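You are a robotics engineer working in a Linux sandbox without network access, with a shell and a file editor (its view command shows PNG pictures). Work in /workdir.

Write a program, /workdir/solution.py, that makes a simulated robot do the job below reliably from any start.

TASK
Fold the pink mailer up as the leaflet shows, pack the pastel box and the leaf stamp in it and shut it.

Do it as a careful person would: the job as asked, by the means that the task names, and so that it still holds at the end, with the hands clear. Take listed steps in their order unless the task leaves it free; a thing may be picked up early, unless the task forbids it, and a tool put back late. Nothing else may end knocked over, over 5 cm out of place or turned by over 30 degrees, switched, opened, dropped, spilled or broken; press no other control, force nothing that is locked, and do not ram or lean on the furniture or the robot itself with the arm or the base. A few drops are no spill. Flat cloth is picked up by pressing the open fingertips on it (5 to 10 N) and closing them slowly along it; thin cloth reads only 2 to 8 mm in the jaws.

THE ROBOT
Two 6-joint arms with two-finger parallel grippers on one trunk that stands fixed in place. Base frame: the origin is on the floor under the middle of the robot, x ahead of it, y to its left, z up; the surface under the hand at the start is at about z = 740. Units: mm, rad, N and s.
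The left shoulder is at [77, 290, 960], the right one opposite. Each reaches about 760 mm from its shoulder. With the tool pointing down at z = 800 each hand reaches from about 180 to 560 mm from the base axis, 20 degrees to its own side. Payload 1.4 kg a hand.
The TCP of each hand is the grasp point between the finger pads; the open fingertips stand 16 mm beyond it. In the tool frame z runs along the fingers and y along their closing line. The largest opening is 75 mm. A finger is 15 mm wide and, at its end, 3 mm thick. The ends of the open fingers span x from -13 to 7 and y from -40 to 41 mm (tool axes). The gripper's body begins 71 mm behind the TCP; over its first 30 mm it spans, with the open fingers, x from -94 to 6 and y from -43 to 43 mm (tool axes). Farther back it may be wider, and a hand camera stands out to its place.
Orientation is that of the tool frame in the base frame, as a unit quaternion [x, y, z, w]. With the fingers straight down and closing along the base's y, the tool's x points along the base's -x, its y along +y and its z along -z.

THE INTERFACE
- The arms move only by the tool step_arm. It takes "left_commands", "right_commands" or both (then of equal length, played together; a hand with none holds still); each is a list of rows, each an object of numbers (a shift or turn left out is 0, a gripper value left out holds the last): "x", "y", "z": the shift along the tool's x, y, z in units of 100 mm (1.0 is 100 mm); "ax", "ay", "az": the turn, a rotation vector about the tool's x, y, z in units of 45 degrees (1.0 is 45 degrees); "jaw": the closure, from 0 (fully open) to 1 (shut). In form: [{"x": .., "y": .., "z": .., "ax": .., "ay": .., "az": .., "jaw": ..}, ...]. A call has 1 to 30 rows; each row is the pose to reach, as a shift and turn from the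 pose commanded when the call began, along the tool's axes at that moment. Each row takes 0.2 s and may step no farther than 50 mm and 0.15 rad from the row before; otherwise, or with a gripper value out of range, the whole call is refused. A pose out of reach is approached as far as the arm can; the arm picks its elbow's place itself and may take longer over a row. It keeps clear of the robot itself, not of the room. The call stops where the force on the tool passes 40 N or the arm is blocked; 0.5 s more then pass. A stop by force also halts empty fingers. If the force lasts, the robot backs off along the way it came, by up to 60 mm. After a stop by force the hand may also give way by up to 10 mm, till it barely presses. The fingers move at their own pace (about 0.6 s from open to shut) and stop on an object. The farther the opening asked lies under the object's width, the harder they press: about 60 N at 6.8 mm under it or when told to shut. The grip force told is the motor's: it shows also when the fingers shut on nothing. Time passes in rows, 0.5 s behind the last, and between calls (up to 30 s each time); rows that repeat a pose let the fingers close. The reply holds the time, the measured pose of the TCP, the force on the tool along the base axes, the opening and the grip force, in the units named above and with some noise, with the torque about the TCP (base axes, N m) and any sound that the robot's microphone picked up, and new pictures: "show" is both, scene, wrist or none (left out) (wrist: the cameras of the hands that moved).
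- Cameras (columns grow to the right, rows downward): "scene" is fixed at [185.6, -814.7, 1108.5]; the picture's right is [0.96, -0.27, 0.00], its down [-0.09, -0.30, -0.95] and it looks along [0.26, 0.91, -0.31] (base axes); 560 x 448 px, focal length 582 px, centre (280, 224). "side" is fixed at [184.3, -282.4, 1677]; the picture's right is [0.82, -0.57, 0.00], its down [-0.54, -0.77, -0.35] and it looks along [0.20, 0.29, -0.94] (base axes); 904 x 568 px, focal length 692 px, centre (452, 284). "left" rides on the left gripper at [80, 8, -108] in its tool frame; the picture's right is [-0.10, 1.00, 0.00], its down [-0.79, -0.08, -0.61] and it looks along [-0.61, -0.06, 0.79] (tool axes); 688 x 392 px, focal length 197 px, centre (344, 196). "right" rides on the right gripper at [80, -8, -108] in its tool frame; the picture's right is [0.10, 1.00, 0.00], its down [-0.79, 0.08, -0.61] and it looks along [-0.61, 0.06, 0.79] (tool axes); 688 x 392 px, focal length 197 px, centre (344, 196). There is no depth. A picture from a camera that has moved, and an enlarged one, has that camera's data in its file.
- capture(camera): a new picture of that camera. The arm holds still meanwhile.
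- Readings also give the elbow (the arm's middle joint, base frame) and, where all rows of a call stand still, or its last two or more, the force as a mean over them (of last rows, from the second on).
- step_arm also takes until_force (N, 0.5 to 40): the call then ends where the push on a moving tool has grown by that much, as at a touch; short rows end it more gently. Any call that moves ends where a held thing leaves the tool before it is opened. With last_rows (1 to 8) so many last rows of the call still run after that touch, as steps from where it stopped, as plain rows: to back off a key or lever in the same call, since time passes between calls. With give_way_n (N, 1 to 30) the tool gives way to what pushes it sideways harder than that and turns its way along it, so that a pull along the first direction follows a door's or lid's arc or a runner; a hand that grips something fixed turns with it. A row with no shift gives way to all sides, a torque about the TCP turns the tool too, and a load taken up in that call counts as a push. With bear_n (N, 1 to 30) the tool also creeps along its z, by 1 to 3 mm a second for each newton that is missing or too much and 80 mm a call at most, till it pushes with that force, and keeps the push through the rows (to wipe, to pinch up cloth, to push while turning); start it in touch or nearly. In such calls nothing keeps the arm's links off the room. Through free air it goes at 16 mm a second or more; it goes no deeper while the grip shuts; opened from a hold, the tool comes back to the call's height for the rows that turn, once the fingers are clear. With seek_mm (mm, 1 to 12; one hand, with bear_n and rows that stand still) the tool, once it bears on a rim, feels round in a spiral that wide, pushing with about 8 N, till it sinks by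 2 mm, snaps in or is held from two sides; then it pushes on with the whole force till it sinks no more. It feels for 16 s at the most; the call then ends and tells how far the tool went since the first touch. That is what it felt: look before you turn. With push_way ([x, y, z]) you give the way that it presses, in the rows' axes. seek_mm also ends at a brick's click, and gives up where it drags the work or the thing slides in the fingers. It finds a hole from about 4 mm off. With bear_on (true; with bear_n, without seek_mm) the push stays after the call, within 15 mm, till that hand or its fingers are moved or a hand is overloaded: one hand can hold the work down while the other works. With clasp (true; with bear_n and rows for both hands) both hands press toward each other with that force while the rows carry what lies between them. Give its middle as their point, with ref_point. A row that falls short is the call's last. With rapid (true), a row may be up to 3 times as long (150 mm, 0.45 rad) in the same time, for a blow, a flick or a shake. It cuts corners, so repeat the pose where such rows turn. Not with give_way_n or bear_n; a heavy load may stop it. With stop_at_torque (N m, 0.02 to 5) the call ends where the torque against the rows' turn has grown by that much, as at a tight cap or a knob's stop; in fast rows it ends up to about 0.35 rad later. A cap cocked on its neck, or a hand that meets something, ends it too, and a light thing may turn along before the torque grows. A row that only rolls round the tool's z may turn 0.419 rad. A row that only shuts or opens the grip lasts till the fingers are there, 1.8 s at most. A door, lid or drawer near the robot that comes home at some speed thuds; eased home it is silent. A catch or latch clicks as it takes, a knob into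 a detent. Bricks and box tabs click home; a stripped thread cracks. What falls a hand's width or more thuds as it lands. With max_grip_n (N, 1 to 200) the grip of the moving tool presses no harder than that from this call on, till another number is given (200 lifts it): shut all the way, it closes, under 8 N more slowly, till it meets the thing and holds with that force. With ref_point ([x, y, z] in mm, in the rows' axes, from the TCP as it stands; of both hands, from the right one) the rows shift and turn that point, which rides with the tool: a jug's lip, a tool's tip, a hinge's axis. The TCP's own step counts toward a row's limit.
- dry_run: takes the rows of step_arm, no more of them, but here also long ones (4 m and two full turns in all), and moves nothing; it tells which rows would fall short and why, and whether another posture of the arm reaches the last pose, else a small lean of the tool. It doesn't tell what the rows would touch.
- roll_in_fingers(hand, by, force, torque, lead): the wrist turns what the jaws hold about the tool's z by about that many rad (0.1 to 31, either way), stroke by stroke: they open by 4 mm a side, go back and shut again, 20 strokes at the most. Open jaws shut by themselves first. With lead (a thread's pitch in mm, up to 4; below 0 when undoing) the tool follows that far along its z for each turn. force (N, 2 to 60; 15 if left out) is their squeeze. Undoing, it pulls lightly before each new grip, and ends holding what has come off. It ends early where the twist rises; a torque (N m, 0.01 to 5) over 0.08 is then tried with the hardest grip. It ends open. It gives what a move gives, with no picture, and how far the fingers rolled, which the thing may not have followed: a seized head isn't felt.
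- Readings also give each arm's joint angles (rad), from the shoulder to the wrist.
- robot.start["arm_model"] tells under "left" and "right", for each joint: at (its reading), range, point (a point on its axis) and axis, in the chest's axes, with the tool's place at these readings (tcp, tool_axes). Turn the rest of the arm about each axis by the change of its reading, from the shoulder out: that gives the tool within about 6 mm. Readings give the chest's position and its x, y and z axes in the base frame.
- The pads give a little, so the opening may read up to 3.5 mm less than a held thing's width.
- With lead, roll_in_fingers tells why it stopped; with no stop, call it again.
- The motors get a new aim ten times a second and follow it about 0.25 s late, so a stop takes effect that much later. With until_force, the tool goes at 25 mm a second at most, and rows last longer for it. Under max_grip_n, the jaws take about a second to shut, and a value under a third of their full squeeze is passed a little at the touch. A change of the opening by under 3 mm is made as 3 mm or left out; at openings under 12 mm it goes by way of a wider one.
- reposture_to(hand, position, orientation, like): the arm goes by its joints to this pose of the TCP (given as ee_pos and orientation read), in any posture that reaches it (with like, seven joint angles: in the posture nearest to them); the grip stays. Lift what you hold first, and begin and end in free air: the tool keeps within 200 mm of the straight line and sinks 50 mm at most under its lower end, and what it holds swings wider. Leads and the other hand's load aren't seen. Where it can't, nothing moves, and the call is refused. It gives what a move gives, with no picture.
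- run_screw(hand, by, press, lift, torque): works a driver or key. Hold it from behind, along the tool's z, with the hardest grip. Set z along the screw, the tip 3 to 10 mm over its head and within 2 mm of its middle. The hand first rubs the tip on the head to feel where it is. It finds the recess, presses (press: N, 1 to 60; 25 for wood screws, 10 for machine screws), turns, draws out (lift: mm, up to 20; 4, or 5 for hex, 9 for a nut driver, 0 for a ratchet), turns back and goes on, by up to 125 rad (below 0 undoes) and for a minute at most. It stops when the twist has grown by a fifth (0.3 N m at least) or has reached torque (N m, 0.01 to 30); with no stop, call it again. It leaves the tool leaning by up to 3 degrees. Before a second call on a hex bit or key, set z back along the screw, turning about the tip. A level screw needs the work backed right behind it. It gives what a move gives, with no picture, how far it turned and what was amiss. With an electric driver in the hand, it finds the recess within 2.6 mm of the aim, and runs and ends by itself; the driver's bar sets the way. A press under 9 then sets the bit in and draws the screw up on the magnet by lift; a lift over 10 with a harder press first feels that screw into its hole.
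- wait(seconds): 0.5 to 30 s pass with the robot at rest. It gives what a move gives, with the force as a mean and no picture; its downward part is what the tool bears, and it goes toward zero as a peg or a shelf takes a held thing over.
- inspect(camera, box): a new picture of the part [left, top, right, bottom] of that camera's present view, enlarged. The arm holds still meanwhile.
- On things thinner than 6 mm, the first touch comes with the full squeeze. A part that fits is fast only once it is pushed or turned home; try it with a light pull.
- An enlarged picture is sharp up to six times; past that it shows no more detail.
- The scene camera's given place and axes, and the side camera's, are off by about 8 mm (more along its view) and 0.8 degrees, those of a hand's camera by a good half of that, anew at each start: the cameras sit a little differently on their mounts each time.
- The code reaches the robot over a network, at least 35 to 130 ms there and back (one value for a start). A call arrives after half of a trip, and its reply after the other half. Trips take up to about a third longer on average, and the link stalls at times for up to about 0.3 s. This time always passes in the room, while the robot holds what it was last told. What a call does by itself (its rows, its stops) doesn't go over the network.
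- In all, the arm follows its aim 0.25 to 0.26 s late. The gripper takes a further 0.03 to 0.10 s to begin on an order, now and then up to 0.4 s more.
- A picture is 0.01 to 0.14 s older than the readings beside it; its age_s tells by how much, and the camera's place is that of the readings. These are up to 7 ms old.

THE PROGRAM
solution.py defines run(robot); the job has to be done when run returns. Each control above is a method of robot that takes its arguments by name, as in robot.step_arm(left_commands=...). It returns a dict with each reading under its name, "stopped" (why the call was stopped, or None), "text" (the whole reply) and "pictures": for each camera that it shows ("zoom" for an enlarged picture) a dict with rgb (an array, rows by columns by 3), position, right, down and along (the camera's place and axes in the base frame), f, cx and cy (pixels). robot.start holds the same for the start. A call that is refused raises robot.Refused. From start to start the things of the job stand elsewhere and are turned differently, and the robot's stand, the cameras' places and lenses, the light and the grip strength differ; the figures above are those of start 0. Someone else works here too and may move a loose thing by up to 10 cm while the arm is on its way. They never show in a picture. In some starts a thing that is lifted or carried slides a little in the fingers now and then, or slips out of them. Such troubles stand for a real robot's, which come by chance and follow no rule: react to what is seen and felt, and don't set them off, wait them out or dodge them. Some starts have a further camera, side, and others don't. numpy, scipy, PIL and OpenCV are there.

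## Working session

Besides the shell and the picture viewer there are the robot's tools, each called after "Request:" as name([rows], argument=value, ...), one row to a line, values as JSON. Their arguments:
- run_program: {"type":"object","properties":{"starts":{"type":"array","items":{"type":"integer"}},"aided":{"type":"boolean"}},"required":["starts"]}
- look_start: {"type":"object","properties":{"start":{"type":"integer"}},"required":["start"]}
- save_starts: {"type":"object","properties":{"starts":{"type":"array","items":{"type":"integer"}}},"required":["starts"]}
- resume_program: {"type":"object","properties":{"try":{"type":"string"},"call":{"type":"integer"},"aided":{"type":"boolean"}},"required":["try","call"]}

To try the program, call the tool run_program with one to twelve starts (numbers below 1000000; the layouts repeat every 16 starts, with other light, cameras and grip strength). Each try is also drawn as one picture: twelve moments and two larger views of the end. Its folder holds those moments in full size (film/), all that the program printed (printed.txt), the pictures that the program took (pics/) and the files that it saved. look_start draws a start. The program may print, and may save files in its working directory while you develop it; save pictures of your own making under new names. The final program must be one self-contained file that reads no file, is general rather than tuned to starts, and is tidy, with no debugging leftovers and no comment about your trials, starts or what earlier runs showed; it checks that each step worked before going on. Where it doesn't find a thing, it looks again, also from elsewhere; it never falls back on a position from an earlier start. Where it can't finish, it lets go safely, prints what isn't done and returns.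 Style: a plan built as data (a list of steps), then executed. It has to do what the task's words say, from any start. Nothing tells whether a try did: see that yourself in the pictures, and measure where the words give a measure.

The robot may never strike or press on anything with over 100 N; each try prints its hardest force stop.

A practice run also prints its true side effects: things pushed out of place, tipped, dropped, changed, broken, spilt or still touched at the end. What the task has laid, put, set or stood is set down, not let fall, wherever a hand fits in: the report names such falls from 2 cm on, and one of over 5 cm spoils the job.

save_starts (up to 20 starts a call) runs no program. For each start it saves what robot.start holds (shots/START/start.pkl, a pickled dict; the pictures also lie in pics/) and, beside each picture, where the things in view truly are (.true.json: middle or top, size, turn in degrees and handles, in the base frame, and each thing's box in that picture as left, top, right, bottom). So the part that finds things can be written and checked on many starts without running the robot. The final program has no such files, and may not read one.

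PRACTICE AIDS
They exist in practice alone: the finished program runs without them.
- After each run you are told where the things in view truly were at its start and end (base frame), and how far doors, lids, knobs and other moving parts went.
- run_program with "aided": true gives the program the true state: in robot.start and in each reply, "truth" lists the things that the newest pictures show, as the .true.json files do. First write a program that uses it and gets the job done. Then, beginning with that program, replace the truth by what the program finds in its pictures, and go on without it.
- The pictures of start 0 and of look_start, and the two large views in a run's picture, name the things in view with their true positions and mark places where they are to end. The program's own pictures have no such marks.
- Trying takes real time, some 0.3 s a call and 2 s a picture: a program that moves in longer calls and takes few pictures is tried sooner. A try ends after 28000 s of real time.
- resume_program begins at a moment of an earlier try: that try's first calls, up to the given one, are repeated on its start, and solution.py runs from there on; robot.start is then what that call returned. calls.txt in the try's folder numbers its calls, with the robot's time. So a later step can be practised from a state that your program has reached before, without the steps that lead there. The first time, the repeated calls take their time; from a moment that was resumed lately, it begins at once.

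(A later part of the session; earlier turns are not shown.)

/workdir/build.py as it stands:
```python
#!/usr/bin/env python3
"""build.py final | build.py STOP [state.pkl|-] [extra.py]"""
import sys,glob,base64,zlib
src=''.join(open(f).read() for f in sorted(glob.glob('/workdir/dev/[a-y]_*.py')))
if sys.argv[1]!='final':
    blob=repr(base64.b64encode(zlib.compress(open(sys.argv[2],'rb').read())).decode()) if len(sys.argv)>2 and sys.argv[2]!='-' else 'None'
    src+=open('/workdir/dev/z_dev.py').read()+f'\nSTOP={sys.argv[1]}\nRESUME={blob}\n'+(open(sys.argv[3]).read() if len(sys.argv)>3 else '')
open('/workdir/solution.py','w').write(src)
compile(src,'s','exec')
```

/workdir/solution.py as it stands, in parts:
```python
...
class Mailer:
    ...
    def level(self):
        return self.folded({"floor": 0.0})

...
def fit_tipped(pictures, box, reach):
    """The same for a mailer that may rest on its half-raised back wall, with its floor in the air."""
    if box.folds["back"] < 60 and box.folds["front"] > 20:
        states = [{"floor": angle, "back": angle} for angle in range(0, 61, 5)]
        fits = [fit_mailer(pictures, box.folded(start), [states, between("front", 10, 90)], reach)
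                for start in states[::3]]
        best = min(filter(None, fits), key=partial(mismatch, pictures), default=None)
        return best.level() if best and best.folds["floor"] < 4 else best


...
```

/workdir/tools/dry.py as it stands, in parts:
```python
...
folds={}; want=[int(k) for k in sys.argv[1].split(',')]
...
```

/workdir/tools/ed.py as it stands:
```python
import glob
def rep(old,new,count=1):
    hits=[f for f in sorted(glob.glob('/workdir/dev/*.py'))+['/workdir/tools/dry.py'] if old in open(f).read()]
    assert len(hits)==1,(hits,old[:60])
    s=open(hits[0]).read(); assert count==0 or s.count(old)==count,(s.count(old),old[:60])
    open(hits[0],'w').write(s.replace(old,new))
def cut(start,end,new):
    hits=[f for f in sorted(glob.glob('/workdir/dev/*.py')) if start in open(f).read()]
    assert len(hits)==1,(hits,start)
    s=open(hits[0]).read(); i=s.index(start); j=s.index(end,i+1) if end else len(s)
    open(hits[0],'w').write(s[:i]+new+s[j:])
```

```bash
cd /workdir; cat > /tmp/e5.py <<'E'
import sys; sys.path.insert(0,'/workdir/tools')
from ed import *
rep('''        return best.level() if best and best.folds["floor"] < 4 else best
''','''        return best if best and best.folds["floor"] > 4 else None
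''')
rep('''mailer that may rest on its''','''mailer that rests on its''')
E
python3 /tmp/e5.py; timeout 200 python3 /tmp/t2.py
./build.py final; awk 'length>120' solution.py; cp solution.py old/final_110.py; rm -rf old/v110; cp -r dev old/v110; grep -c "pickle\|open(" solution.py
```

```text
079_start34/look_226.pkl 72 0 0.0 None
080_start53/look_232.pkl 69 0 0.0 None
093_start244/look_224.pkl 72 43 0.0 None
108_start290/look_232.pkl 65 33 0.0 ({'floor': 32, 'front': 65, 'back': 33}, 5)
1
```

Request:
run_program(starts=[295,296,298,299,300,301,302,303,304,305,306,307])

```text
start 295: the program ran to its end; ended at 1366 s after 552 calls; force stops 0; side effects: none; picture: runs/110_start295/film.png
truly, at the start (base frame, mm): pink mailer middle [358.0, -120.0, 741.0], turned -117.0 degrees; pastel box middle [412.0, 232.0, 749.0], turned 66.0 degrees; pink mailer inside top [362.0, -122.0, 743.0], turned -117.0 degrees; leaf stamp middle [380.0, -402.0, 749.0], turned -27.0 degrees; pink mailer left front ear middle [336.0, 13.0, 741.0], turned to -0.0 degrees (shut 90.0, open 0.0); pink mailer right wall top middle [288.0, -255.0, 741.0], turned to -0.0 degrees (shut 90.0, open 0.0); pink mailer right inner wall middle [272.0, -285.0, 741.0], turned to -0.0 degrees (shut 90.0, open 0.0); pink mailer right outer wall middle [303.0, -225.0, 741.0], turned to -0.0 degrees (shut 90.0, open 0.0); pink mailer front wall middle [286.0, -82.0, 741.0], turned to 0.0 degrees (shut 90.0, open 0.0); pink mailer left outer wall middle [413.0, -14.0, 741.0], turned to -0.0 degrees (shut 90.0, open 0.0); pink mailer left wall top middle [428.0, 16.0, 741.0], turned to -0.0 degrees (shut 90.0, open 0.0); pink mailer right back ear middle [380.0, -252.0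, 741.0], turned to 0.0 degrees (shut 90.0, open 0.0); pink mailer left inner wall middle [444.0, 45.0, 741.0], turned to -0.0 degrees (shut 90.0, open 0.0); pink mailer right front ear middle [237.0, -178.0, 741.0], turned to -0.0 degrees (shut 90.0, open 0.0); pink mailer right lid wing middle [456.0, -283.0, 741.0], turned to 0.0 degrees (shut 90.0, open 0.0); pink mailer back wall middle [431.0, -158.0, 741.0], turned to -0.0 degrees (shut 90.0, open 0.0)
truly, at the end (base frame, mm): pink mailer middle [370.0, -9.0, 741.0], turned -92.0 degrees; pink mailer inside top [374.0, -9.0, 743.0], turned -92.0 degrees; leaf stamp middle [367.0, -19.0, 770.0], turned 88.0 degrees; pink mailer left wall top middle [372.0, 76.0, 802.0], turned to 94.1 degrees (shut 90.0, open 0.0); pink mailer right wall top middle [368.0, -94.0, 802.0], turned to 93.2 degrees (shut 90.0, open 0.0); pink mailer left outer wall middle [372.0, 80.0, 772.0], turned to 89.6 degrees (shut 90.0, open 0.0); pink mailer left front ear middle [343.0, 77.0, 771.0], turned to 89.4 degrees (shut 90.0, open 0.0); pink mailer right outer wall middle [368.0, -97.0, 772.0], turned to 89.6 degrees (shut 90.0, open 0.0); pink mailer right front ear middle [338.0, -93.0, 771.0], turned to 89.4 degrees (shut 90.0, open 0.0); pink mailer left inner wall middle [372.0, 73.0, 772.0], turned to 85.2 degrees (shut 90.0, open 0.0); pink mailer left lid wing middle [373.0, 66.0, 778.0], turned to 95.9 degrees (shut 90.0, open 0.0); pink mailer right inner wall middle [368.0, -90.0, 772.0], turned to 86.1 degrees (shut 90.0, open 0.0); pink mailer right lid wing middle [369.0, -84.0, 778.0], turned to 94.1 degrees (shut 90.0, open 0.0); pink mailer left back ear middle [401.0, 76.0, 770.0], turned to 89.5 degrees (shut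 90.0, open 0.0); pink mailer lid middle [370.0, -9.0, 800.0], turned to 91.3 degrees (shut 90.0, open 0.0); pink mailer tuck flap middle [321.0, -7.0, 771.0], turned to 88.3 degrees (shut 90.0, open 0.0)
truly, parts that move: pink mailer left front ear turns from 90 (shut) to 0 (open) degrees: -0 at the start, -27.8 to 158 on the way, 89.4 at the end; pink mailer right wall top turns from 90 (shut) to 0 (open) degrees: -0 at the start, -0 to 99.3 on the way, 93.2 at the end; pink mailer right inner wall turns from 90 (shut) to 0 (open) degrees: -0 at the start, -0 to 110.5 on the way, 86.1 at the end; pink mailer right outer wall turns from 90 (shut) to 0 (open) degrees: -0 at the start, -0.2 to 90.4 on the way, 89.6 at the end; pink mailer front wall turns from 90 (shut) to 0 (open) degrees: 0 at the start, 0 to 148.5 on the way, 89.2 at the end; pink mailer left outer wall turns from 90 (shut) to 0 (open) degrees: -0 at the start, -0.2 to 90.4 on the way, 89.6 at the end; pink mailer left wall top turns from 90 (shut) to 0 (open) degrees: -0 at the start, -0 to 99.2 on the way, 94.1 at the end; pink mailer right back ear turns from 90 (shut) to 0 (open) degrees: 0 at the start, -27.5 to 156.4 on the way, 89.5 at the end
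The mailer is folded, packed and shut.

start 296: the program ran to its end; ended at 1203 s after 506 calls; force stops 0; side effects: none; picture: runs/110_start296/film.png
truly, at the start (base frame, mm): pink mailer middle [404.0, -44.0, 741.0], turned -95.0 degrees; pastel box middle [470.0, 231.0, 749.0], turned 173.0 degrees; pink mailer inside top [408.0, -45.0, 743.0], turned -95.0 degrees; leaf stamp middle [451.0, -342.0, 749.0], turned 173.0 degrees; pink mailer left front ear middle [333.0, 69.0, 741.0], turned to -0.0 degrees (shut 90.0, open 0.0); pink mailer right outer wall middle [395.0, -163.0, 741.0], turned to -0.0 degrees (shut 90.0, open 0.0); pink mailer right front ear middle [315.0, -145.0, 741.0], turned to -0.0 degrees (shut 90.0, open 0.0); pink mailer right wall top middle [392.0, -197.0, 741.0], turned to -0.0 degrees (shut 90.0, open 0.0); pink mailer right inner wall middle [389.0, -229.0, 741.0], turned to -0.0 degrees (shut 90.0, open 0.0); pink mailer left outer wall middle [414.0, 74.0, 741.0], turned to -0.0 degrees (shut 90.0, open 0.0); pink mailer left wall top middle [417.0, 108.0, 741.0], turned to -0.0 degrees (shut 90.0, open 0.0); pink mailer left inner wall middle [419.0, 141.0, 741.0], turned to -0.0 degrees (shut 90.0, open 0.0); pink mailer right back ear middle [476.0, -158.0, 741.0], turned to 0.0 degrees (shut 90.0, open 0.0); pink mailer front wall middle [323.0, -38.0, 741.0], turned to 0.0 degrees (shut 90.0, open 0.0); pink mailer back wall middle [486.0, -51.0, 741.0], turned to -0.0 degrees (shut 90.0, open 0.0); pink mailer left back ear middle [493.0, 56.0, 741.0], turned to 0.0 degrees (shut 90.0, open 0.0)
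truly, at the end (base frame, mm): pink mailer middle [359.0, -2.0, 741.0], turned -90.0 degrees; pink mailer inside top [363.0, -2.0, 743.0], turned -90.0 degrees; leaf stamp middle [354.0, -12.0, 770.0], turned -89.0 degrees; pink mailer left wall top middle [358.0, 84.0, 802.0], turned to 94.1 degrees (shut 90.0, open 0.0); pink mailer right wall top middle [359.0, -87.0, 802.0], turned to 93.8 degrees (shut 90.0, open 0.0); pink mailer left outer wall middle [358.0, 87.0, 772.0], turned to 89.6 degrees (shut 90.0, open 0.0); pink mailer right outer wall middle [359.0, -90.0, 772.0], turned to 89.6 degrees (shut 90.0, open 0.0); pink mailer left front ear middle [329.0, 83.0, 771.0], turned to 89.4 degrees (shut 90.0, open 0.0); pink mailer left inner wall middle [358.0, 80.0, 772.0], turned to 85.2 degrees (shut 90.0, open 0.0); pink mailer left lid wing middle [360.0, 74.0, 778.0], turned to 92.5 degrees (shut 90.0, open 0.0); pink mailer right inner wall middle [359.0, -83.0, 772.0], turned to 85.5 degrees (shut 90.0, open 0.0); pink mailer right lid wing middle [360.0, -77.0, 778.0], turned to 93.0 degrees (shut 90.0, open 0.0); pink mailer left back ear middle [387.0, 84.0, 770.0], turned to 89.5 degrees (shut 90.0, open 0.0); pink mailer right back ear middle [388.0, -87.0, 770.0], turned to 89.5 degrees (shut 90.0, open 0.0); pink mailer lid middle [359.0, -2.0, 800.0], turned to 91.3 degrees (shut 90.0, open 0.0); pink mailer tuck flap middle [310.0, -2.0, 771.0], turned to 88.3 degrees (shut 90.0, open 0.0)
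truly, parts that move: pink mailer left front ear turns from 90 (shut) to 0 (open) degrees: -0 at the start, -27.8 to 159.1 on the way, 89.4 at the end; pink mailer right outer wall turns from 90 (shut) to 0 (open) degrees: -0 at the start, -0.2 to 90.4 on the way, 89.6 at the end; pink mailer right front ear turns from 90 (shut) to 0 (open) degrees: -0 at the start, -27.8 to 157.4 on the way, 89.4 at the end; pink mailer right wall top turns from 90 (shut) to 0 (open) degrees: -0 at the start, -0 to 99.4 on the way, 93.8 at the end; pink mailer right inner wall turns from 90 (shut) to 0 (open) degrees: -0 at the start, -0.1 to 109.4 on the way, 85.5 at the end; pink mailer left outer wall turns from 90 (shut) to 0 (open) degrees: -0 at the start, -0.2 to 90.4 on the way, 89.6 at the end; pink mailer left wall top turns from 90 (shut) to 0 (open) degrees: -0 at the start, -0 to 98.3 on the way, 94.1 at the end; pink mailer left inner wall turns from 90 (shut) to 0 (open) degrees: -0 at the start, -0 to 110.6 on the way, 85.2 at the end
The mailer is folded, packed and shut.

start 298: the program ran to its end; ended at 1210 s after 507 calls; force stops 0; side effects: none; picture: runs/110_start298/film.png
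truly, at the start (base frame, mm): pink mailer middle [381.0, -99.0, 741.0], turned -71.0 degrees; pastel box middle [464.0, 224.0, 749.0], turned 102.0 degrees; pink mailer inside top [385.0, -97.0, 743.0], turned -71.0 degrees; leaf stamp middle [415.0, -385.0, 749.0], turned 61.0 degrees; pink mailer left inner wall middle [321.0, 77.0, 741.0], turned to -0.0 degrees (shut 90.0, open 0.0); pink mailer right front ear middle [339.0, -227.0, 741.0], turned to -0.0 degrees (shut 90.0, open 0.0); pink mailer left wall top middle [331.0, 46.0, 741.0], turned to -0.0 degrees (shut 90.0, open 0.0); pink mailer left outer wall middle [342.0, 14.0, 741.0], turned to -0.0 degrees (shut 90.0, open 0.0); pink mailer right outer wall middle [419.0, -211.0, 741.0], turned to -0.0 degrees (shut 90.0, open 0.0); pink mailer front wall middle [304.0, -125.0, 741.0], turned to 0.0 degrees (shut 90.0, open 0.0); pink mailer right wall top middle [430.0, -243.0, 741.0], turned to -0.0 degrees (shut 90.0, open 0.0); pink mailer left back ear middle [422.0, 29.0, 741.0], turned to 0.0 degrees (shut 90.0, open 0.0); pink mailer left front ear middle [270.0, -23.0, 741.0], turned to -0.0 degrees (shut 90.0, open 0.0); pink mailer right inner wall middle [441.0, -275.0, 741.0], turned to -0.0 degrees (shut 90.0, open 0.0); pink mailer right back ear middle [492.0, -174.0, 741.0], turned to 0.0 degrees (shut 90.0, open 0.0); pink mailer back wall middle [459.0, -72.0, 741.0], turned to -0.0 degrees (shut 90.0, open 0.0)
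truly, at the end (base frame, mm): pink mailer middle [359.0, 4.0, 741.0], turned -89.0 degrees; pink mailer inside top [363.0, 4.0, 743.0], turned -89.0 degrees; leaf stamp middle [355.0, -5.0, 770.0], turned 92.0 degrees; pink mailer left wall top middle [358.0, 89.0, 802.0], turned to 94.0 degrees (shut 90.0, open 0.0); pink mailer right wall top middle [360.0, -81.0, 802.0], turned to 92.9 degrees (shut 90.0, open 0.0); pink mailer left outer wall middle [358.0, 92.0, 772.0], turned to 89.6 degrees (shut 90.0, open 0.0); pink mailer right outer wall middle [360.0, -85.0, 772.0], turned to 89.6 degrees (shut 90.0, open 0.0); pink mailer left front ear middle [329.0, 89.0, 771.0], turned to 89.4 degrees (shut 90.0, open 0.0); pink mailer right front ear middle [331.0, -82.0, 771.0], turned to 89.4 degrees (shut 90.0, open 0.0); pink mailer left inner wall middle [359.0, 85.0, 772.0], turned to 85.3 degrees (shut 90.0, open 0.0); pink mailer left lid wing middle [360.0, 80.0, 778.0], turned to 92.6 degrees (shut 90.0, open 0.0); pink mailer right inner wall middle [360.0, -78.0, 773.0], turned to 86.5 degrees (shut 90.0, open 0.0); pink mailer right lid wing middle [361.0, -73.0, 778.0], turned to 91.0 degrees (shut 90.0, open 0.0); pink mailer left back ear middle [387.0, 89.0, 770.0], turned to 89.5 degrees (shut 90.0, open 0.0); pink mailer right back ear middle [389.0, -81.0, 770.0], turned to 89.5 degrees (shut 90.0, open 0.0); pink mailer lid middle [360.0, 4.0, 800.0], turned to 91.3 degrees (shut 90.0, open 0.0)
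truly, parts that move: pink mailer left inner wall turns from 90 (shut) to 0 (open) degrees: -0 at the start, -0 to 109.9 on the way, 85.3 at the end; pink mailer right front ear turns from 90 (shut) to 0 (open) degrees: -0 at the start, -27.8 to 156.8 on the way, 89.4 at the end; pink mailer left wall top turns from 90 (shut) to 0 (open) degrees: -0 at the start, -0 to 99.1 on the way, 94 at the end; pink mailer left outer wall turns from 90 (shut) to 0 (open) degrees: -0 at the start, -0.2 to 90.4 on the way, 89.6 at the end; pink mailer right outer wall turns from 90 (shut) to 0 (open) degrees: -0 at the start, -0.2 to 90.4 on the way, 89.6 at the end; pink mailer front wall turns from 90 (shut) to 0 (open) degrees: 0 at the start, 0 to 148.5 on the way, 89.2 at the end; pink mailer right wall top turns from 90 (shut) to 0 (open) degrees: -0 at the start, -0 to 99.4 on the way, 92.9 at the end; pink mailer left back ear turns from 90 (shut) to 0 (open) degrees: 0 at the start, -28.9 to 151.1 on the way, 89.5 at the end
The mailer is folded, packed and shut.

start 299: the program ran to its end; ended at 1337 s after 561 calls; force stops 0; side effects: none; picture: runs/110_start299/film.png
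truly, at the start (base frame, mm): pink mailer middle [477.0, -16.0, 741.0], turned -58.0 degrees; pastel box middle [500.0, 221.0, 749.0], turned 154.0 degrees; pink mailer inside top [480.0, -14.0, 743.0], turned -58.0 degrees; leaf stamp middle [511.0, -395.0, 749.0], turned -20.0 degrees; pink mailer right front ear middle [465.0, -150.0, 741.0], turned to -0.0 degrees (shut 90.0, open 0.0); pink mailer front wall middle [407.0, -60.0, 741.0], turned to 0.0 degrees (shut 90.0, open 0.0); pink mailer right outer wall middle [540.0, -117.0, 741.0], turned to -0.0 degrees (shut 90.0, open 0.0); pink mailer right wall top middle [558.0, -146.0, 741.0], turned to -0.0 degrees (shut 90.0, open 0.0); pink mailer right inner wall middle [575.0, -174.0, 741.0], turned to -0.0 degrees (shut 90.0, open 0.0); pink mailer left front ear middle [351.0, 32.0, 741.0], turned to -0.0 degrees (shut 90.0, open 0.0); pink mailer right back ear middle [602.0, -65.0, 741.0], turned to 0.0 degrees (shut 90.0, open 0.0); pink mailer back wall middle [546.0, 27.0, 741.0], turned to -0.0 degrees (shut 90.0, open 0.0); pink mailer left outer wall middle [413.0, 85.0, 741.0], turned to -0.0 degrees (shut 90.0, open 0.0); pink mailer left wall top middle [395.0, 113.0, 741.0], turned to -0.0 degrees (shut 90.0, open 0.0); pink mailer left inner wall middle [378.0, 141.0, 741.0], turned to -0.0 degrees (shut 90.0, open 0.0); pink mailer left back ear middle [488.0, 118.0, 741.0], turned to 0.0 degrees (shut 90.0, open 0.0)
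truly, at the end (base frame, mm): pink mailer middle [361.0, 4.0, 741.0], turned -89.0 degrees; pastel box middle [360.0, 10.0, 752.0], turned 91.0 degrees; pink mailer inside top [365.0, 5.0, 743.0], turned -89.0 degrees; leaf stamp middle [358.0, -9.0, 770.0], turned 91.0 degrees; pink mailer left wall top middle [360.0, 90.0, 802.0], turned to 94.2 degrees (shut 90.0, open 0.0); pink mailer right wall top middle [362.0, -81.0, 802.0], turned to 93.0 degrees (shut 90.0, open 0.0); pink mailer left outer wall middle [360.0, 93.0, 772.0], turned to 89.6 degrees (shut 90.0, open 0.0); pink mailer left front ear middle [331.0, 89.0, 771.0], turned to 89.4 degrees (shut 90.0, open 0.0); pink mailer right outer wall middle [363.0, -84.0, 772.0], turned to 89.6 degrees (shut 90.0, open 0.0); pink mailer right front ear middle [333.0, -81.0, 771.0], turned to 89.4 degrees (shut 90.0, open 0.0); pink mailer left inner wall middle [360.0, 86.0, 772.0], turned to 85.1 degrees (shut 90.0, open 0.0); pink mailer right inner wall middle [362.0, -77.0, 772.0], turned to 86.4 degrees (shut 90.0, open 0.0); pink mailer right lid wing middle [364.0, -71.0, 778.0], turned to 93.4 degrees (shut 90.0, open 0.0); pink mailer left lid wing middle [362.0, 77.0, 778.0], turned to 100.7 degrees (shut 90.0, open 0.0); pink mailer left back ear middle [389.0, 90.0, 770.0], turned to 89.5 degrees (shut 90.0, open 0.0); pink mailer right back ear middle [391.0, -80.0, 770.0], turned to 89.5 degrees (shut 90.0, open 0.0)
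truly, parts that move: pink mailer right front ear turns from 90 (shut) to 0 (open) degrees: -0 at the start, -27.8 to 157.7 on the way, 89.4 at the end; pink mailer front wall turns from 90 (shut) to 0 (open) degrees: 0 at the start, 0 to 148.6 on the way, 89.3 at the end; pink mailer right outer wall turns from 90 (shut) to 0 (open) degrees: -0 at the start, -0.2 to 90.4 on the way, 89.6 at the end; pink mailer right wall top turns from 90 (shut) to 0 (open) degrees: -0 at the start, -0 to 99.3 on the way, 93 at the end; pink mailer right inner wall turns from 90 (shut) to 0 (open) degrees: -0 at the start, -0 to 110.4 on the way, 86.4 at the end; pink mailer left front ear turns from 90 (shut) to 0 (open) degrees: -0 at the start, -27.8 to 155.9 on the way, 89.4 at the end; pink mailer right back ear turns from 90 (shut) to 0 (open) degrees: 0 at the start, -27.4 to 156.9 on the way, 89.5 at the end; pink mailer back wall turns from 90 (shut) to 0 (open) degrees: -0 at the start, -0.7 to 147.8 on the way, 91.1 at the end
pack the leaf stamp: the leaf stamp is not in the fingers
The mailer is folded, packed and shut.

start 300: the program ran to its end; ended at 1221 s after 497 calls; force stops 1, the hardest at 40 N; side effects: none; picture: runs/110_start300/film.png
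truly, at the start (base frame, mm): pink mailer middle [442.0, 13.0, 741.0], turned -60.0 degrees; pastel box middle [514.0, 311.0, 749.0], turned -84.0 degrees; pink mailer inside top [445.0, 15.0, 743.0], turned -60.0 degrees; leaf stamp middle [540.0, -353.0, 749.0], turned 123.0 degrees; pink mailer right front ear middle [426.0, -121.0, 741.0], turned to -0.0 degrees (shut 90.0, open 0.0); pink mailer front wall middle [371.0, -28.0, 741.0], turned to 0.0 degrees (shut 90.0, open 0.0); pink mailer right outer wall middle [502.0, -90.0, 741.0], turned to -0.0 degrees (shut 90.0, open 0.0); pink mailer right wall top middle [519.0, -119.0, 741.0], turned to -0.0 degrees (shut 90.0, open 0.0); pink mailer right inner wall middle [535.0, -148.0, 741.0], turned to -0.0 degrees (shut 90.0, open 0.0); pink mailer left front ear middle [318.0, 65.0, 741.0], turned to -0.0 degrees (shut 90.0, open 0.0); pink mailer right back ear middle [566.0, -39.0, 741.0], turned to 0.0 degrees (shut 90.0, open 0.0); pink mailer back wall middle [513.0, 54.0, 741.0], turned to -0.0 degrees (shut 90.0, open 0.0); pink mailer left outer wall middle [382.0, 116.0, 741.0], turned to -0.0 degrees (shut 90.0, open 0.0); pink mailer left wall top middle [365.0, 145.0, 741.0], turned to -0.0 degrees (shut 90.0, open 0.0); pink mailer left inner wall middle [348.0, 173.0, 741.0], turned to -0.0 degrees (shut 90.0, open 0.0); pink mailer left back ear middle [457.0, 146.0, 741.0], turned to 0.0 degrees (shut 90.0, open 0.0)
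truly, at the end (base frame, mm): pink mailer middle [362.0, -3.0, 741.0], turned -90.0 degrees; pastel box middle [359.0, 7.0, 752.0], turned -90.0 degrees; pink mailer inside top [366.0, -3.0, 743.0], turned -90.0 degrees; leaf stamp middle [359.0, -13.0, 770.0], turned -91.0 degrees; pink mailer right wall top middle [362.0, -88.0, 802.0], turned to 93.3 degrees (shut 90.0, open 0.0); pink mailer left wall top middle [362.0, 82.0, 802.0], turned to 94.1 degrees (shut 90.0, open 0.0); pink mailer right outer wall middle [362.0, -92.0, 772.0], turned to 89.6 degrees (shut 90.0, open 0.0); pink mailer left outer wall middle [362.0, 86.0, 772.0], turned to 89.6 degrees (shut 90.0, open 0.0); pink mailer right front ear middle [333.0, -88.0, 771.0], turned to 89.4 degrees (shut 90.0, open 0.0); pink mailer left front ear middle [333.0, 82.0, 771.0], turned to 89.4 degrees (shut 90.0, open 0.0); pink mailer right inner wall middle [362.0, -84.0, 772.0], turned to 86.0 degrees (shut 90.0, open 0.0); pink mailer left inner wall middle [362.0, 78.0, 772.0], turned to 85.2 degrees (shut 90.0, open 0.0); pink mailer right lid wing middle [363.0, -78.0, 778.0], turned to 95.4 degrees (shut 90.0, open 0.0); pink mailer left lid wing middle [363.0, 72.0, 778.0], turned to 95.5 degrees (shut 90.0, open 0.0); pink mailer left back ear middle [390.0, 82.0, 770.0], turned to 89.5 degrees (shut 90.0, open 0.0); pink mailer right back ear middle [390.0, -88.0, 770.0], turned to 89.5 degrees (shut 90.0, open 0.0)
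truly, parts that move: pink mailer right front ear turns from 90 (shut) to 0 (open) degrees: -0 at the start, -28.3 to 155.3 on the way, 89.4 at the end; pink mailer front wall turns from 90 (shut) to 0 (open) degrees: 0 at the start, 0 to 148.8 on the way, 89.2 at the end; pink mailer right outer wall turns from 90 (shut) to 0 (open) degrees: -0 at the start, -0.2 to 90.4 on the way, 89.6 at the end; pink mailer right wall top turns from 90 (shut) to 0 (open) degrees: -0 at the start, -0 to 99.3 on the way, 93.3 at the end; pink mailer right inner wall turns from 90 (shut) to 0 (open) degrees: -0 at the start, -0.1 to 109.8 on the way, 86 at the end; pink mailer left front ear turns from 90 (shut) to 0 (open) degrees: -0 at the start, -28.3 to 158 on the way, 89.4 at the end; pink mailer right back ear turns from 90 (shut) to 0 (open) degrees: 0 at the start, -28.8 to 157.1 on the way, 89.5 at the end; pink mailer back wall turns from 90 (shut) to 0 (open) degrees: -0 at the start, -0.7 to 148.6 on the way, 91.2 at the end
The mailer is folded, packed and shut.

start 301: the program ran to its end; ended at 1241 s after 525 calls; force stops 0; side effects: none; picture: runs/110_start301/film.png
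truly, at the start (base frame, mm): pink mailer middle [480.0, 21.0, 741.0], turned -127.0 degrees; pastel box middle [537.0, 380.0, 749.0], turned -165.0 degrees; pink mailer inside top [483.0, 18.0, 743.0], turned -127.0 degrees; leaf stamp middle [479.0, -209.0, 749.0], turned -104.0 degrees; yellow t-shirt middle [522.0, -473.0, 762.0], its own corners (two of the hem, then the upper outer ends) [[471.0, -480.0, 745.0], [490.0, -471.0, 742.0], [560.0, -530.0, 741.0], [438.0, -395.0, 741.0]], the middle of its top edge [570.0, -429.0, 742.0], 22% lying open; pink mailer right inner wall middle [367.0, -127.0, 741.0], turned to -0.0 degrees (shut 90.0, open 0.0); pink mailer right wall top middle [387.0, -101.0, 741.0], turned to -0.0 degrees (shut 90.0, open 0.0)
truly, at the end (base frame, mm): pink mailer middle [352.0, 0.0, 741.0], turned -90.0 degrees; pastel box middle [350.0, 11.0, 752.0], turned 90.0 degrees; pink mailer inside top [356.0, 0.0, 743.0], turned -90.0 degrees; leaf stamp middle [347.0, -7.0, 770.0], turned -90.0 degrees; pink mailer left wall top middle [352.0, 85.0, 802.0], turned to 92.7 degrees (shut 90.0, open 0.0); pink mailer right wall top middle [351.0, -85.0, 802.0], turned to 93.8 degrees (shut 90.0, open 0.0); pink mailer left outer wall middle [352.0, 89.0, 772.0], turned to 89.6 degrees (shut 90.0, open 0.0); pink mailer right outer wall middle [351.0, -88.0, 772.0], turned to 89.6 degrees (shut 90.0, open 0.0); pink mailer left front ear middle [323.0, 85.0, 771.0], turned to 89.4 degrees (shut 90.0, open 0.0); pink mailer right front ear middle [322.0, -85.0, 771.0], turned to 89.4 degrees (shut 90.0, open 0.0); pink mailer left inner wall middle [352.0, 82.0, 773.0], turned to 86.6 degrees (shut 90.0, open 0.0); pink mailer left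 lid wing middle [353.0, 77.0, 778.0], turned to 90.6 degrees (shut 90.0, open 0.0); pink mailer right inner wall middle [351.0, -81.0, 772.0], turned to 85.5 degrees (shut 90.0, open 0.0); pink mailer right lid wing middle [353.0, -75.0, 778.0], turned to 94.1 degrees (shut 90.0, open 0.0); pink mailer right back ear middle [380.0, -85.0, 770.0], turned to 89.5 degrees (shut 90.0, open 0.0); pink mailer left back ear middle [380.0, 85.0, 770.0], turned to 89.5 degrees (shut 90.0, open 0.0)
truly, parts that move: pink mailer right inner wall turns from 90 (shut) to 0 (open) degrees: -0 at the start, -0.1 to 110.5 on the way, 85.5 at the end; pink mailer right wall top turns from 90 (shut) to 0 (open) degrees: -0 at the start, -0 to 99.3 on the way, 93.8 at the end; pink mailer left front ear turns from 90 (shut) to 0 (open) degrees: -0 at the start, -27.8 to 156.7 on the way, 89.4 at the end; pink mailer right outer wall turns from 90 (shut) to 0 (open) degrees: -0 at the start, -0.2 to 90.4 on the way, 89.6 at the end; pink mailer right back ear turns from 90 (shut) to 0 (open) degrees: 0 at the start, -28.3 to 157.3 on the way, 89.5 at the end; pink mailer front wall turns from 90 (shut) to 0 (open) degrees: 0 at the start, 0 to 148.6 on the way, 89.3 at the end; pink mailer right lid wing turns from 90 (shut) to 0 (open) degrees: 0 at the start, -2 to 167.4 on the way, 94.1 at the end; pink mailer right front ear turns from 90 (shut) to 0 (open) degrees: -0 at the start, -27.8 to 155.3 on the way, 89.4 at the end
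The mailer is folded, packed and shut.

start 302: the program ran to its end; ended at 1219 s after 508 calls; force stops 0; side effects: none; picture: runs/110_start302/film.png
truly, at the start (base frame, mm): pink mailer middle [316.0, 75.0, 741.0], turned -101.0 degrees; pastel box middle [353.0, 379.0, 749.0], turned 86.0 degrees; pink mailer inside top [320.0, 74.0, 743.0], turned -101.0 degrees; leaf stamp middle [362.0, -282.0, 749.0], turned -84.0 degrees; pink mailer left wall top middle [346.0, 225.0, 741.0], turned to -0.0 degrees (shut 90.0, open 0.0); pink mailer left inner wall middle [353.0, 257.0, 741.0], turned to -0.0 degrees (shut 90.0, open 0.0); pink mailer left outer wall middle [340.0, 192.0, 741.0], turned to -0.0 degrees (shut 90.0, open 0.0); pink mailer left front ear middle [258.0, 196.0, 741.0], turned to -0.0 degrees (shut 90.0, open 0.0); pink mailer right outer wall middle [293.0, -42.0, 741.0], turned to -0.0 degrees (shut 90.0, open 0.0); pink mailer right wall top middle [286.0, -75.0, 741.0], turned to -0.0 degrees (shut 90.0, open 0.0); pink mailer right front ear middle [216.0, -14.0, 741.0], turned to -0.0 degrees (shut 90.0, open 0.0); pink mailer right inner wall middle [279.0, -107.0, 741.0], turned to -0.0 degrees (shut 90.0, open 0.0); pink mailer left back ear middle [416.0, 164.0, 741.0], turned to 0.0 degrees (shut 90.0, open 0.0); pink mailer right back ear middle [374.0, -46.0, 741.0], turned to 0.0 degrees (shut 90.0, open 0.0); pink mailer front wall middle [236.0, 91.0, 741.0], turned to 0.0 degrees (shut 90.0, open 0.0); pink mailer back wall middle [397.0, 59.0, 741.0], turned to -0.0 degrees (shut 90.0, open 0.0)
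truly, at the end (base frame, mm): pink mailer middle [371.0, -2.0, 741.0], turned -89.0 degrees; pastel box middle [370.0, 8.0, 752.0], turned 92.0 degrees; leaf stamp middle [369.0, -11.0, 770.0], turned -88.0 degrees; pink mailer right wall top middle [373.0, -87.0, 802.0], turned to 93.9 degrees (shut 90.0, open 0.0); pink mailer left wall top middle [369.0, 83.0, 802.0], turned to 92.6 degrees (shut 90.0, open 0.0); pink mailer right outer wall middle [373.0, -91.0, 772.0], turned to 89.6 degrees (shut 90.0, open 0.0); pink mailer right front ear middle [344.0, -88.0, 771.0], turned to 89.4 degrees (shut 90.0, open 0.0); pink mailer left outer wall middle [369.0, 86.0, 772.0], turned to 89.6 degrees (shut 90.0, open 0.0); pink mailer left front ear middle [340.0, 82.0, 771.0], turned to 89.4 degrees (shut 90.0, open 0.0); pink mailer right inner wall middle [373.0, -84.0, 772.0], turned to 85.4 degrees (shut 90.0, open 0.0); pink mailer left inner wall middle [370.0, 79.0, 773.0], turned to 86.7 degrees (shut 90.0, open 0.0); pink mailer right lid wing middle [374.0, -77.0, 778.0], turned to 96.0 degrees (shut 90.0, open 0.0); pink mailer left lid wing middle [371.0, 72.0, 778.0], turned to 96.0 degrees (shut 90.0, open 0.0); pink mailer left back ear middle [398.0, 84.0, 770.0], turned to 89.5 degrees (shut 90.0, open 0.0); pink mailer lid middle [372.0, -2.0, 800.0], turned to 91.3 degrees (shut 90.0, open 0.0); pink mailer front wall middle [319.0, -3.0, 772.0], turned to 89.2 degrees (shut 90.0, open 0.0)
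truly, parts that move: pink mailer left wall top turns from 90 (shut) to 0 (open) degrees: -0 at the start, -0 to 99.3 on the way, 92.6 at the end; pink mailer left inner wall turns from 90 (shut) to 0 (open) degrees: -0 at the start, -0 to 110.5 on the way, 86.7 at the end; pink mailer left outer wall turns from 90 (shut) to 0 (open) degrees: -0 at the start, -0.2 to 90.4 on the way, 89.6 at the end; pink mailer left front ear turns from 90 (shut) to 0 (open) degrees: -0 at the start, -27.2 to 157 on the way, 89.4 at the end; pink mailer right outer wall turns from 90 (shut) to 0 (open) degrees: -0 at the start, -0.2 to 90.4 on the way, 89.6 at the end; pink mailer right wall top turns from 90 (shut) to 0 (open) degrees: -0 at the start, -0 to 99.2 on the way, 93.9 at the end; pink mailer right front ear turns from 90 (shut) to 0 (open) degrees: -0 at the start, -27.2 to 156.9 on the way, 89.4 at the end; pink mailer right inner wall turns from 90 (shut) to 0 (open) degrees: -0 at the start, -0.1 to 110.6 on the way, 85.4 at the end
The mailer is folded, packed and shut.

start 303: the program ran to its end; ended at 1295 s after 552 calls; force stops 0; side effects: none; picture: runs/110_start303/film.png
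truly, at the start (base frame, mm): pink mailer middle [387.0, -31.0, 741.0], turned -69.0 degrees; pastel box middle [442.0, 305.0, 749.0], turned -114.0 degrees; pink mailer inside top [391.0, -30.0, 743.0], turned -69.0 degrees; leaf stamp middle [400.0, -322.0, 749.0], turned -44.0 degrees; pink mailer left front ear middle [273.0, 40.0, 741.0], turned to -0.0 degrees (shut 90.0, open 0.0); pink mailer front wall middle [311.0, -61.0, 741.0], turned to 0.0 degrees (shut 90.0, open 0.0); pink mailer left wall top middle [332.0, 111.0, 741.0], turned to -0.0 degrees (shut 90.0, open 0.0); pink mailer left outer wall middle [344.0, 80.0, 741.0], turned to -0.0 degrees (shut 90.0, open 0.0); pink mailer left inner wall middle [320.0, 142.0, 741.0], turned to -0.0 degrees (shut 90.0, open 0.0); pink mailer right front ear middle [351.0, -161.0, 741.0], turned to -0.0 degrees (shut 90.0, open 0.0); pink mailer left back ear middle [424.0, 98.0, 741.0], turned to 0.0 degrees (shut 90.0, open 0.0); pink mailer right outer wall middle [430.0, -142.0, 741.0], turned to -0.0 degrees (shut 90.0, open 0.0); pink mailer right wall top middle [442.0, -174.0, 741.0], turned to -0.0 degrees (shut 90.0, open 0.0); pink mailer back wall middle [464.0, -2.0, 741.0], turned to -0.0 degrees (shut 90.0, open 0.0); pink mailer right inner wall middle [454.0, -205.0, 741.0], turned to -0.0 degrees (shut 90.0, open 0.0); pink mailer right back ear middle [501.0, -103.0, 741.0], turned to 0.0 degrees (shut 90.0, open 0.0)
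truly, at the end (base frame, mm): pink mailer middle [363.0, 7.0, 741.0], turned -88.0 degrees; pastel box middle [361.0, 20.0, 752.0], turned -88.0 degrees; pink mailer inside top [367.0, 7.0, 743.0], turned -88.0 degrees; leaf stamp middle [362.0, -1.0, 770.0], turned 93.0 degrees; pink mailer left wall top middle [359.0, 92.0, 802.0], turned to 94.0 degrees (shut 90.0, open 0.0); pink mailer right wall top middle [366.0, -78.0, 802.0], turned to 94.0 degrees (shut 90.0, open 0.0); pink mailer left outer wall middle [359.0, 96.0, 772.0], turned to 89.6 degrees (shut 90.0, open 0.0); pink mailer right outer wall middle [366.0, -81.0, 772.0], turned to 89.6 degrees (shut 90.0, open 0.0); pink mailer right front ear middle [337.0, -79.0, 771.0], turned to 89.4 degrees (shut 90.0, open 0.0); pink mailer left front ear middle [330.0, 91.0, 771.0], turned to 89.4 degrees (shut 90.0, open 0.0); pink mailer left inner wall middle [360.0, 89.0, 772.0], turned to 85.3 degrees (shut 90.0, open 0.0); pink mailer right inner wall middle [366.0, -74.0, 772.0], turned to 85.3 degrees (shut 90.0, open 0.0); pink mailer left lid wing middle [361.0, 82.0, 778.0], turned to 94.7 degrees (shut 90.0, open 0.0); pink mailer right lid wing middle [367.0, -68.0, 778.0], turned to 94.0 degrees (shut 90.0, open 0.0); pink mailer left back ear middle [388.0, 93.0, 770.0], turned to 89.5 degrees (shut 90.0, open 0.0); pink mailer right back ear middle [394.0, -77.0, 770.0], turned to 89.5 degrees (shut 90.0, open 0.0)
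truly, parts that move: pink mailer left front ear turns from 90 (shut) to 0 (open) degrees: -0 at the start, -27.7 to 158.6 on the way, 89.4 at the end; pink mailer front wall turns from 90 (shut) to 0 (open) degrees: 0 at the start, 0 to 148.2 on the way, 89.2 at the end; pink mailer left wall top turns from 90 (shut) to 0 (open) degrees: -0 at the start, -0 to 99.1 on the way, 94 at the end; pink mailer left outer wall turns from 90 (shut) to 0 (open) degrees: -0 at the start, -0.2 to 90.4 on the way, 89.6 at the end; pink mailer left inner wall turns from 90 (shut) to 0 (open) degrees: -0 at the start, -0.1 to 110 on the way, 85.3 at the end; pink mailer right front ear turns from 90 (shut) to 0 (open) degrees: -0 at the start, -27.7 to 157.5 on the way, 89.4 at the end; pink mailer left back ear turns from 90 (shut) to 0 (open) degrees: 0 at the start, -28 to 151.6 on the way, 89.5 at the end; pink mailer right outer wall turns from 90 (shut) to 0 (open) degrees: -0 at the start, -0.2 to 90.4 on the way, 89.6 at the end
The mailer is folded, packed and shut.

start 304: the program ran to its end; ended at 1295 s after 563 calls; force stops 1, the hardest at 40 N; side effects: none; picture: runs/110_start304/film.png
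truly, at the start (base frame, mm): pink mailer middle [389.0, -2.0, 741.0], turned -70.0 degrees; pastel box middle [403.0, 214.0, 749.0], turned 124.0 degrees; pink mailer inside top [392.0, 0.0, 743.0], turned -70.0 degrees; leaf stamp middle [378.0, -318.0, 749.0], turned -18.0 degrees; pink mailer right front ear middle [350.0, -130.0, 741.0], turned to -0.0 degrees (shut 90.0, open 0.0); pink mailer left wall top middle [336.0, 142.0, 741.0], turned to 0.0 degrees (shut 90.0, open 0.0); pink mailer left inner wall middle [325.0, 173.0, 741.0], turned to 0.0 degrees (shut 90.0, open 0.0); pink mailer left outer wall middle [348.0, 110.0, 741.0], turned to -0.0 degrees (shut 90.0, open 0.0); pink mailer left back ear middle [427.0, 127.0, 741.0], turned to 0.0 degrees (shut 90.0, open 0.0); pink mailer front wall middle [312.0, -30.0, 741.0], turned to 0.0 degrees (shut 90.0, open 0.0); pink mailer right outer wall middle [430.0, -113.0, 741.0], turned to -0.0 degrees (shut 90.0, open 0.0); pink mailer left front ear middle [276.0, 72.0, 741.0], turned to -0.0 degrees (shut 90.0, open 0.0); pink mailer right wall top middle [441.0, -145.0, 741.0], turned to -0.0 degrees (shut 90.0, open 0.0); pink mailer left lid wing middle [507.0, 147.0, 741.0], turned to 0.0 degrees (shut 90.0, open 0.0); pink mailer right inner wall middle [453.0, -176.0, 741.0], turned to -0.0 degrees (shut 90.0, open 0.0); pink mailer back wall middle [466.0, 27.0, 741.0], turned to -0.0 degrees (shut 90.0, open 0.0)
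truly, at the end (base frame, mm): pink mailer middle [361.0, 7.0, 741.0], turned -88.0 degrees; pastel box middle [359.0, 21.0, 752.0], turned 92.0 degrees; pink mailer inside top [365.0, 7.0, 743.0], turned -88.0 degrees; leaf stamp middle [359.0, -4.0, 770.0], turned 91.0 degrees; pink mailer left wall top middle [359.0, 92.0, 802.0], turned to 94.1 degrees (shut 90.0, open 0.0); pink mailer right wall top middle [364.0, -78.0, 802.0], turned to 93.6 degrees (shut 90.0, open 0.0); pink mailer left outer wall middle [359.0, 95.0, 772.0], turned to 89.6 degrees (shut 90.0, open 0.0); pink mailer left front ear middle [330.0, 91.0, 771.0], turned to 89.4 degrees (shut 90.0, open 0.0); pink mailer right front ear middle [334.0, -79.0, 771.0], turned to 89.4 degrees (shut 90.0, open 0.0); pink mailer right outer wall middle [364.0, -82.0, 772.0], turned to 89.6 degrees (shut 90.0, open 0.0); pink mailer left inner wall middle [359.0, 88.0, 772.0], turned to 85.2 degrees (shut 90.0, open 0.0); pink mailer left lid wing middle [361.0, 83.0, 778.0], turned to 93.3 degrees (shut 90.0, open 0.0); pink mailer right inner wall middle [364.0, -75.0, 772.0], turned to 85.7 degrees (shut 90.0, open 0.0); pink mailer right lid wing middle [365.0, -69.0, 778.0], turned to 93.4 degrees (shut 90.0, open 0.0); pink mailer left back ear middle [387.0, 93.0, 770.0], turned to 89.5 degrees (shut 90.0, open 0.0); pink mailer lid middle [362.0, 7.0, 800.0], turned to 91.3 degrees (shut 90.0, open 0.0)
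truly, parts that move: pink mailer right front ear turns from 90 (shut) to 0 (open) degrees: -0 at the start, -27.8 to 156.9 on the way, 89.4 at the end; pink mailer left wall top turns from 90 (shut) to 0 (open) degrees: 0 at the start, 0 to 98.7 on the way, 94.1 at the end; pink mailer left inner wall turns from 90 (shut) to 0 (open) degrees: 0 at the start, -0.1 to 109.7 on the way, 85.2 at the end; pink mailer left outer wall turns from 90 (shut) to 0 (open) degrees: -0 at the start, -0.2 to 90.4 on the way, 89.6 at the end; pink mailer left back ear turns from 90 (shut) to 0 (open) degrees: 0 at the start, -29.4 to 152.5 on the way, 89.5 at the end; pink mailer front wall turns from 90 (shut) to 0 (open) degrees: 0 at the start, 0 to 148.5 on the way, 89.3 at the end; pink mailer right outer wall turns from 90 (shut) to 0 (open) degrees: -0 at the start, -0.2 to 90.4 on the way, 89.6 at the end; pink mailer left front ear turns from 90 (shut) to 0 (open) degrees: -0 at the start, -27.8 to 157.5 on the way, 89.4 at the end
The mailer is folded, packed and shut.

start 305: the program ran to its end; ended at 1187 s after 502 calls; force stops 0; side effects: none; picture: runs/110_start305/film.png
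truly, at the start (base frame, mm): pink mailer middle [324.0, -104.0, 741.0], turned -112.0 degrees; pastel box middle [292.0, 233.0, 749.0], turned -56.0 degrees; pink mailer inside top [327.0, -105.0, 743.0], turned -112.0 degrees; leaf stamp middle [366.0, -348.0, 749.0], turned -19.0 degrees; pink mailer left front ear middle [290.0, 27.0, 741.0], turned to -0.0 degrees (shut 90.0, open 0.0); pink mailer right back ear middle [357.0, -234.0, 741.0], turned to 0.0 degrees (shut 90.0, open 0.0); pink mailer right outer wall middle [278.0, -214.0, 741.0], turned to -0.0 degrees (shut 90.0, open 0.0); pink mailer right wall top middle [265.0, -245.0, 741.0], turned to -0.0 degrees (shut 90.0, open 0.0); pink mailer right inner wall middle [253.0, -275.0, 741.0], turned to -0.0 degrees (shut 90.0, open 0.0); pink mailer left outer wall middle [369.0, 6.0, 741.0], turned to -0.0 degrees (shut 90.0, open 0.0); pink mailer left wall top middle [382.0, 38.0, 741.0], turned to -0.0 degrees (shut 90.0, open 0.0); pink mailer right lid wing middle [436.0, -257.0, 741.0], turned to 0.0 degrees (shut 90.0, open 0.0); pink mailer left inner wall middle [395.0, 68.0, 741.0], turned to -0.0 degrees (shut 90.0, open 0.0); pink mailer back wall middle [400.0, -135.0, 741.0], turned to -0.0 degrees (shut 90.0, open 0.0); pink mailer front wall middle [248.0, -72.0, 741.0], turned to 0.0 degrees (shut 90.0, open 0.0); pink mailer right front ear middle [208.0, -172.0, 741.0], turned to -0.0 degrees (shut 90.0, open 0.0)
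truly, at the end (base frame, mm): pink mailer middle [365.0, 0.0, 741.0], turned -90.0 degrees; pastel box middle [364.0, 8.0, 752.0], turned -90.0 degrees; pink mailer inside top [369.0, 0.0, 743.0], turned -90.0 degrees; leaf stamp middle [363.0, -10.0, 770.0], turned 90.0 degrees; pink mailer right wall top middle [365.0, -85.0, 802.0], turned to 93.6 degrees (shut 90.0, open 0.0); pink mailer left wall top middle [365.0, 85.0, 802.0], turned to 94.1 degrees (shut 90.0, open 0.0); pink mailer right outer wall middle [365.0, -89.0, 772.0], turned to 89.6 degrees (shut 90.0, open 0.0); pink mailer right front ear middle [336.0, -85.0, 771.0], turned to 89.4 degrees (shut 90.0, open 0.0); pink mailer left outer wall middle [365.0, 88.0, 772.0], turned to 89.6 degrees (shut 90.0, open 0.0); pink mailer left front ear middle [336.0, 85.0, 771.0], turned to 89.4 degrees (shut 90.0, open 0.0); pink mailer right inner wall middle [365.0, -82.0, 772.0], turned to 85.7 degrees (shut 90.0, open 0.0); pink mailer right lid wing middle [366.0, -76.0, 778.0], turned to 94.2 degrees (shut 90.0, open 0.0); pink mailer left lid wing middle [367.0, 77.0, 778.0], turned to 90.5 degrees (shut 90.0, open 0.0); pink mailer left inner wall middle [365.0, 81.0, 772.0], turned to 85.2 degrees (shut 90.0, open 0.0); pink mailer right back ear middle [393.0, -85.0, 770.0], turned to 89.5 degrees (shut 90.0, open 0.0); pink mailer left back ear middle [394.0, 85.0, 770.0], turned to 89.5 degrees (shut 90.0, open 0.0)
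truly, parts that move: pink mailer left front ear turns from 90 (shut) to 0 (open) degrees: -0 at the start, -27.8 to 158.2 on the way, 89.4 at the end; pink mailer right back ear turns from 90 (shut) to 0 (open) degrees: 0 at the start, -29.3 to 155.8 on the way, 89.5 at the end; pink mailer right outer wall turns from 90 (shut) to 0 (open) degrees: -0 at the start, -0.2 to 90.4 on the way, 89.6 at the end; pink mailer right wall top turns from 90 (shut) to 0 (open) degrees: -0 at the start, -0 to 99.3 on the way, 93.6 at the end; pink mailer right inner wall turns from 90 (shut) to 0 (open) degrees: -0 at the start, -0 to 109.8 on the way, 85.7 at the end; pink mailer left outer wall turns from 90 (shut) to 0 (open) degrees: -0 at the start, -0.2 to 90.4 on the way, 89.6 at the end; pink mailer left wall top turns from 90 (shut) to 0 (open) degrees: -0 at the start, -0 to 98.5 on the way, 94.1 at the end; pink mailer right lid wing turns from 90 (shut) to 0 (open) degrees: 0 at the start, -1.5 to 167.1 on the way, 94.2 at the end
The mailer is folded, packed and shut.

start 306: the program ran to its end; ended at 1244 s after 523 calls; force stops 0; side effects: none; picture: runs/110_start306/film.png
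truly, at the start (base frame, mm): pink mailer middle [435.0, -46.0, 741.0], turned -65.0 degrees; pastel box middle [500.0, 301.0, 749.0], turned -116.0 degrees; pink mailer inside top [439.0, -45.0, 743.0], turned -65.0 degrees; leaf stamp middle [542.0, -297.0, 749.0], turned -4.0 degrees; yellow t-shirt middle [522.0, -573.0, 762.0], its own corners (two of the hem, then the upper outer ends) [[471.0, -580.0, 745.0], [490.0, -571.0, 742.0], [560.0, -630.0, 741.0], [438.0, -495.0, 741.0]], the middle of its top edge [570.0, -529.0, 742.0], 22% lying open; pink mailer left inner wall middle [358.0, 123.0, 741.0], turned to -0.0 degrees (shut 90.0, open 0.0); pink mailer right front ear middle [406.0, -178.0, 741.0], turned to -0.0 degrees (shut 90.0, open 0.0); pink mailer left wall top middle [371.0, 93.0, 741.0], turned to -0.0 degrees (shut 90.0, open 0.0); pink mailer right inner wall middle [512.0, -215.0, 741.0], turned to -0.0 degrees (shut 90.0, open 0.0)
truly, at the end (base frame, mm): pink mailer middle [360.0, -2.0, 741.0], turned -89.0 degrees; pastel box middle [359.0, 9.0, 752.0], turned -89.0 degrees; pink mailer inside top [364.0, -2.0, 743.0], turned -89.0 degrees; leaf stamp middle [357.0, -15.0, 770.0], turned 91.0 degrees; pink mailer left wall top middle [359.0, 83.0, 802.0], turned to 94.2 degrees (shut 90.0, open 0.0); pink mailer right wall top middle [362.0, -87.0, 802.0], turned to 93.4 degrees (shut 90.0, open 0.0); pink mailer left outer wall middle [359.0, 87.0, 772.0], turned to 89.6 degrees (shut 90.0, open 0.0); pink mailer right outer wall middle [362.0, -90.0, 772.0], turned to 89.6 degrees (shut 90.0, open 0.0); pink mailer right front ear middle [332.0, -87.0, 771.0], turned to 89.4 degrees (shut 90.0, open 0.0); pink mailer left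 front ear middle [330.0, 83.0, 771.0], turned to 89.4 degrees (shut 90.0, open 0.0); pink mailer left inner wall middle [359.0, 80.0, 772.0], turned to 85.1 degrees (shut 90.0, open 0.0); pink mailer left lid wing middle [361.0, 73.0, 778.0], turned to 95.7 degrees (shut 90.0, open 0.0); pink mailer right inner wall middle [362.0, -83.0, 772.0], turned to 85.9 degrees (shut 90.0, open 0.0); pink mailer right lid wing middle [363.0, -78.0, 778.0], turned to 92.7 degrees (shut 90.0, open 0.0); pink mailer left back ear middle [388.0, 84.0, 770.0], turned to 89.5 degrees (shut 90.0, open 0.0); pink mailer right back ear middle [390.0, -86.0, 770.0], turned to 89.5 degrees (shut 90.0, open 0.0)
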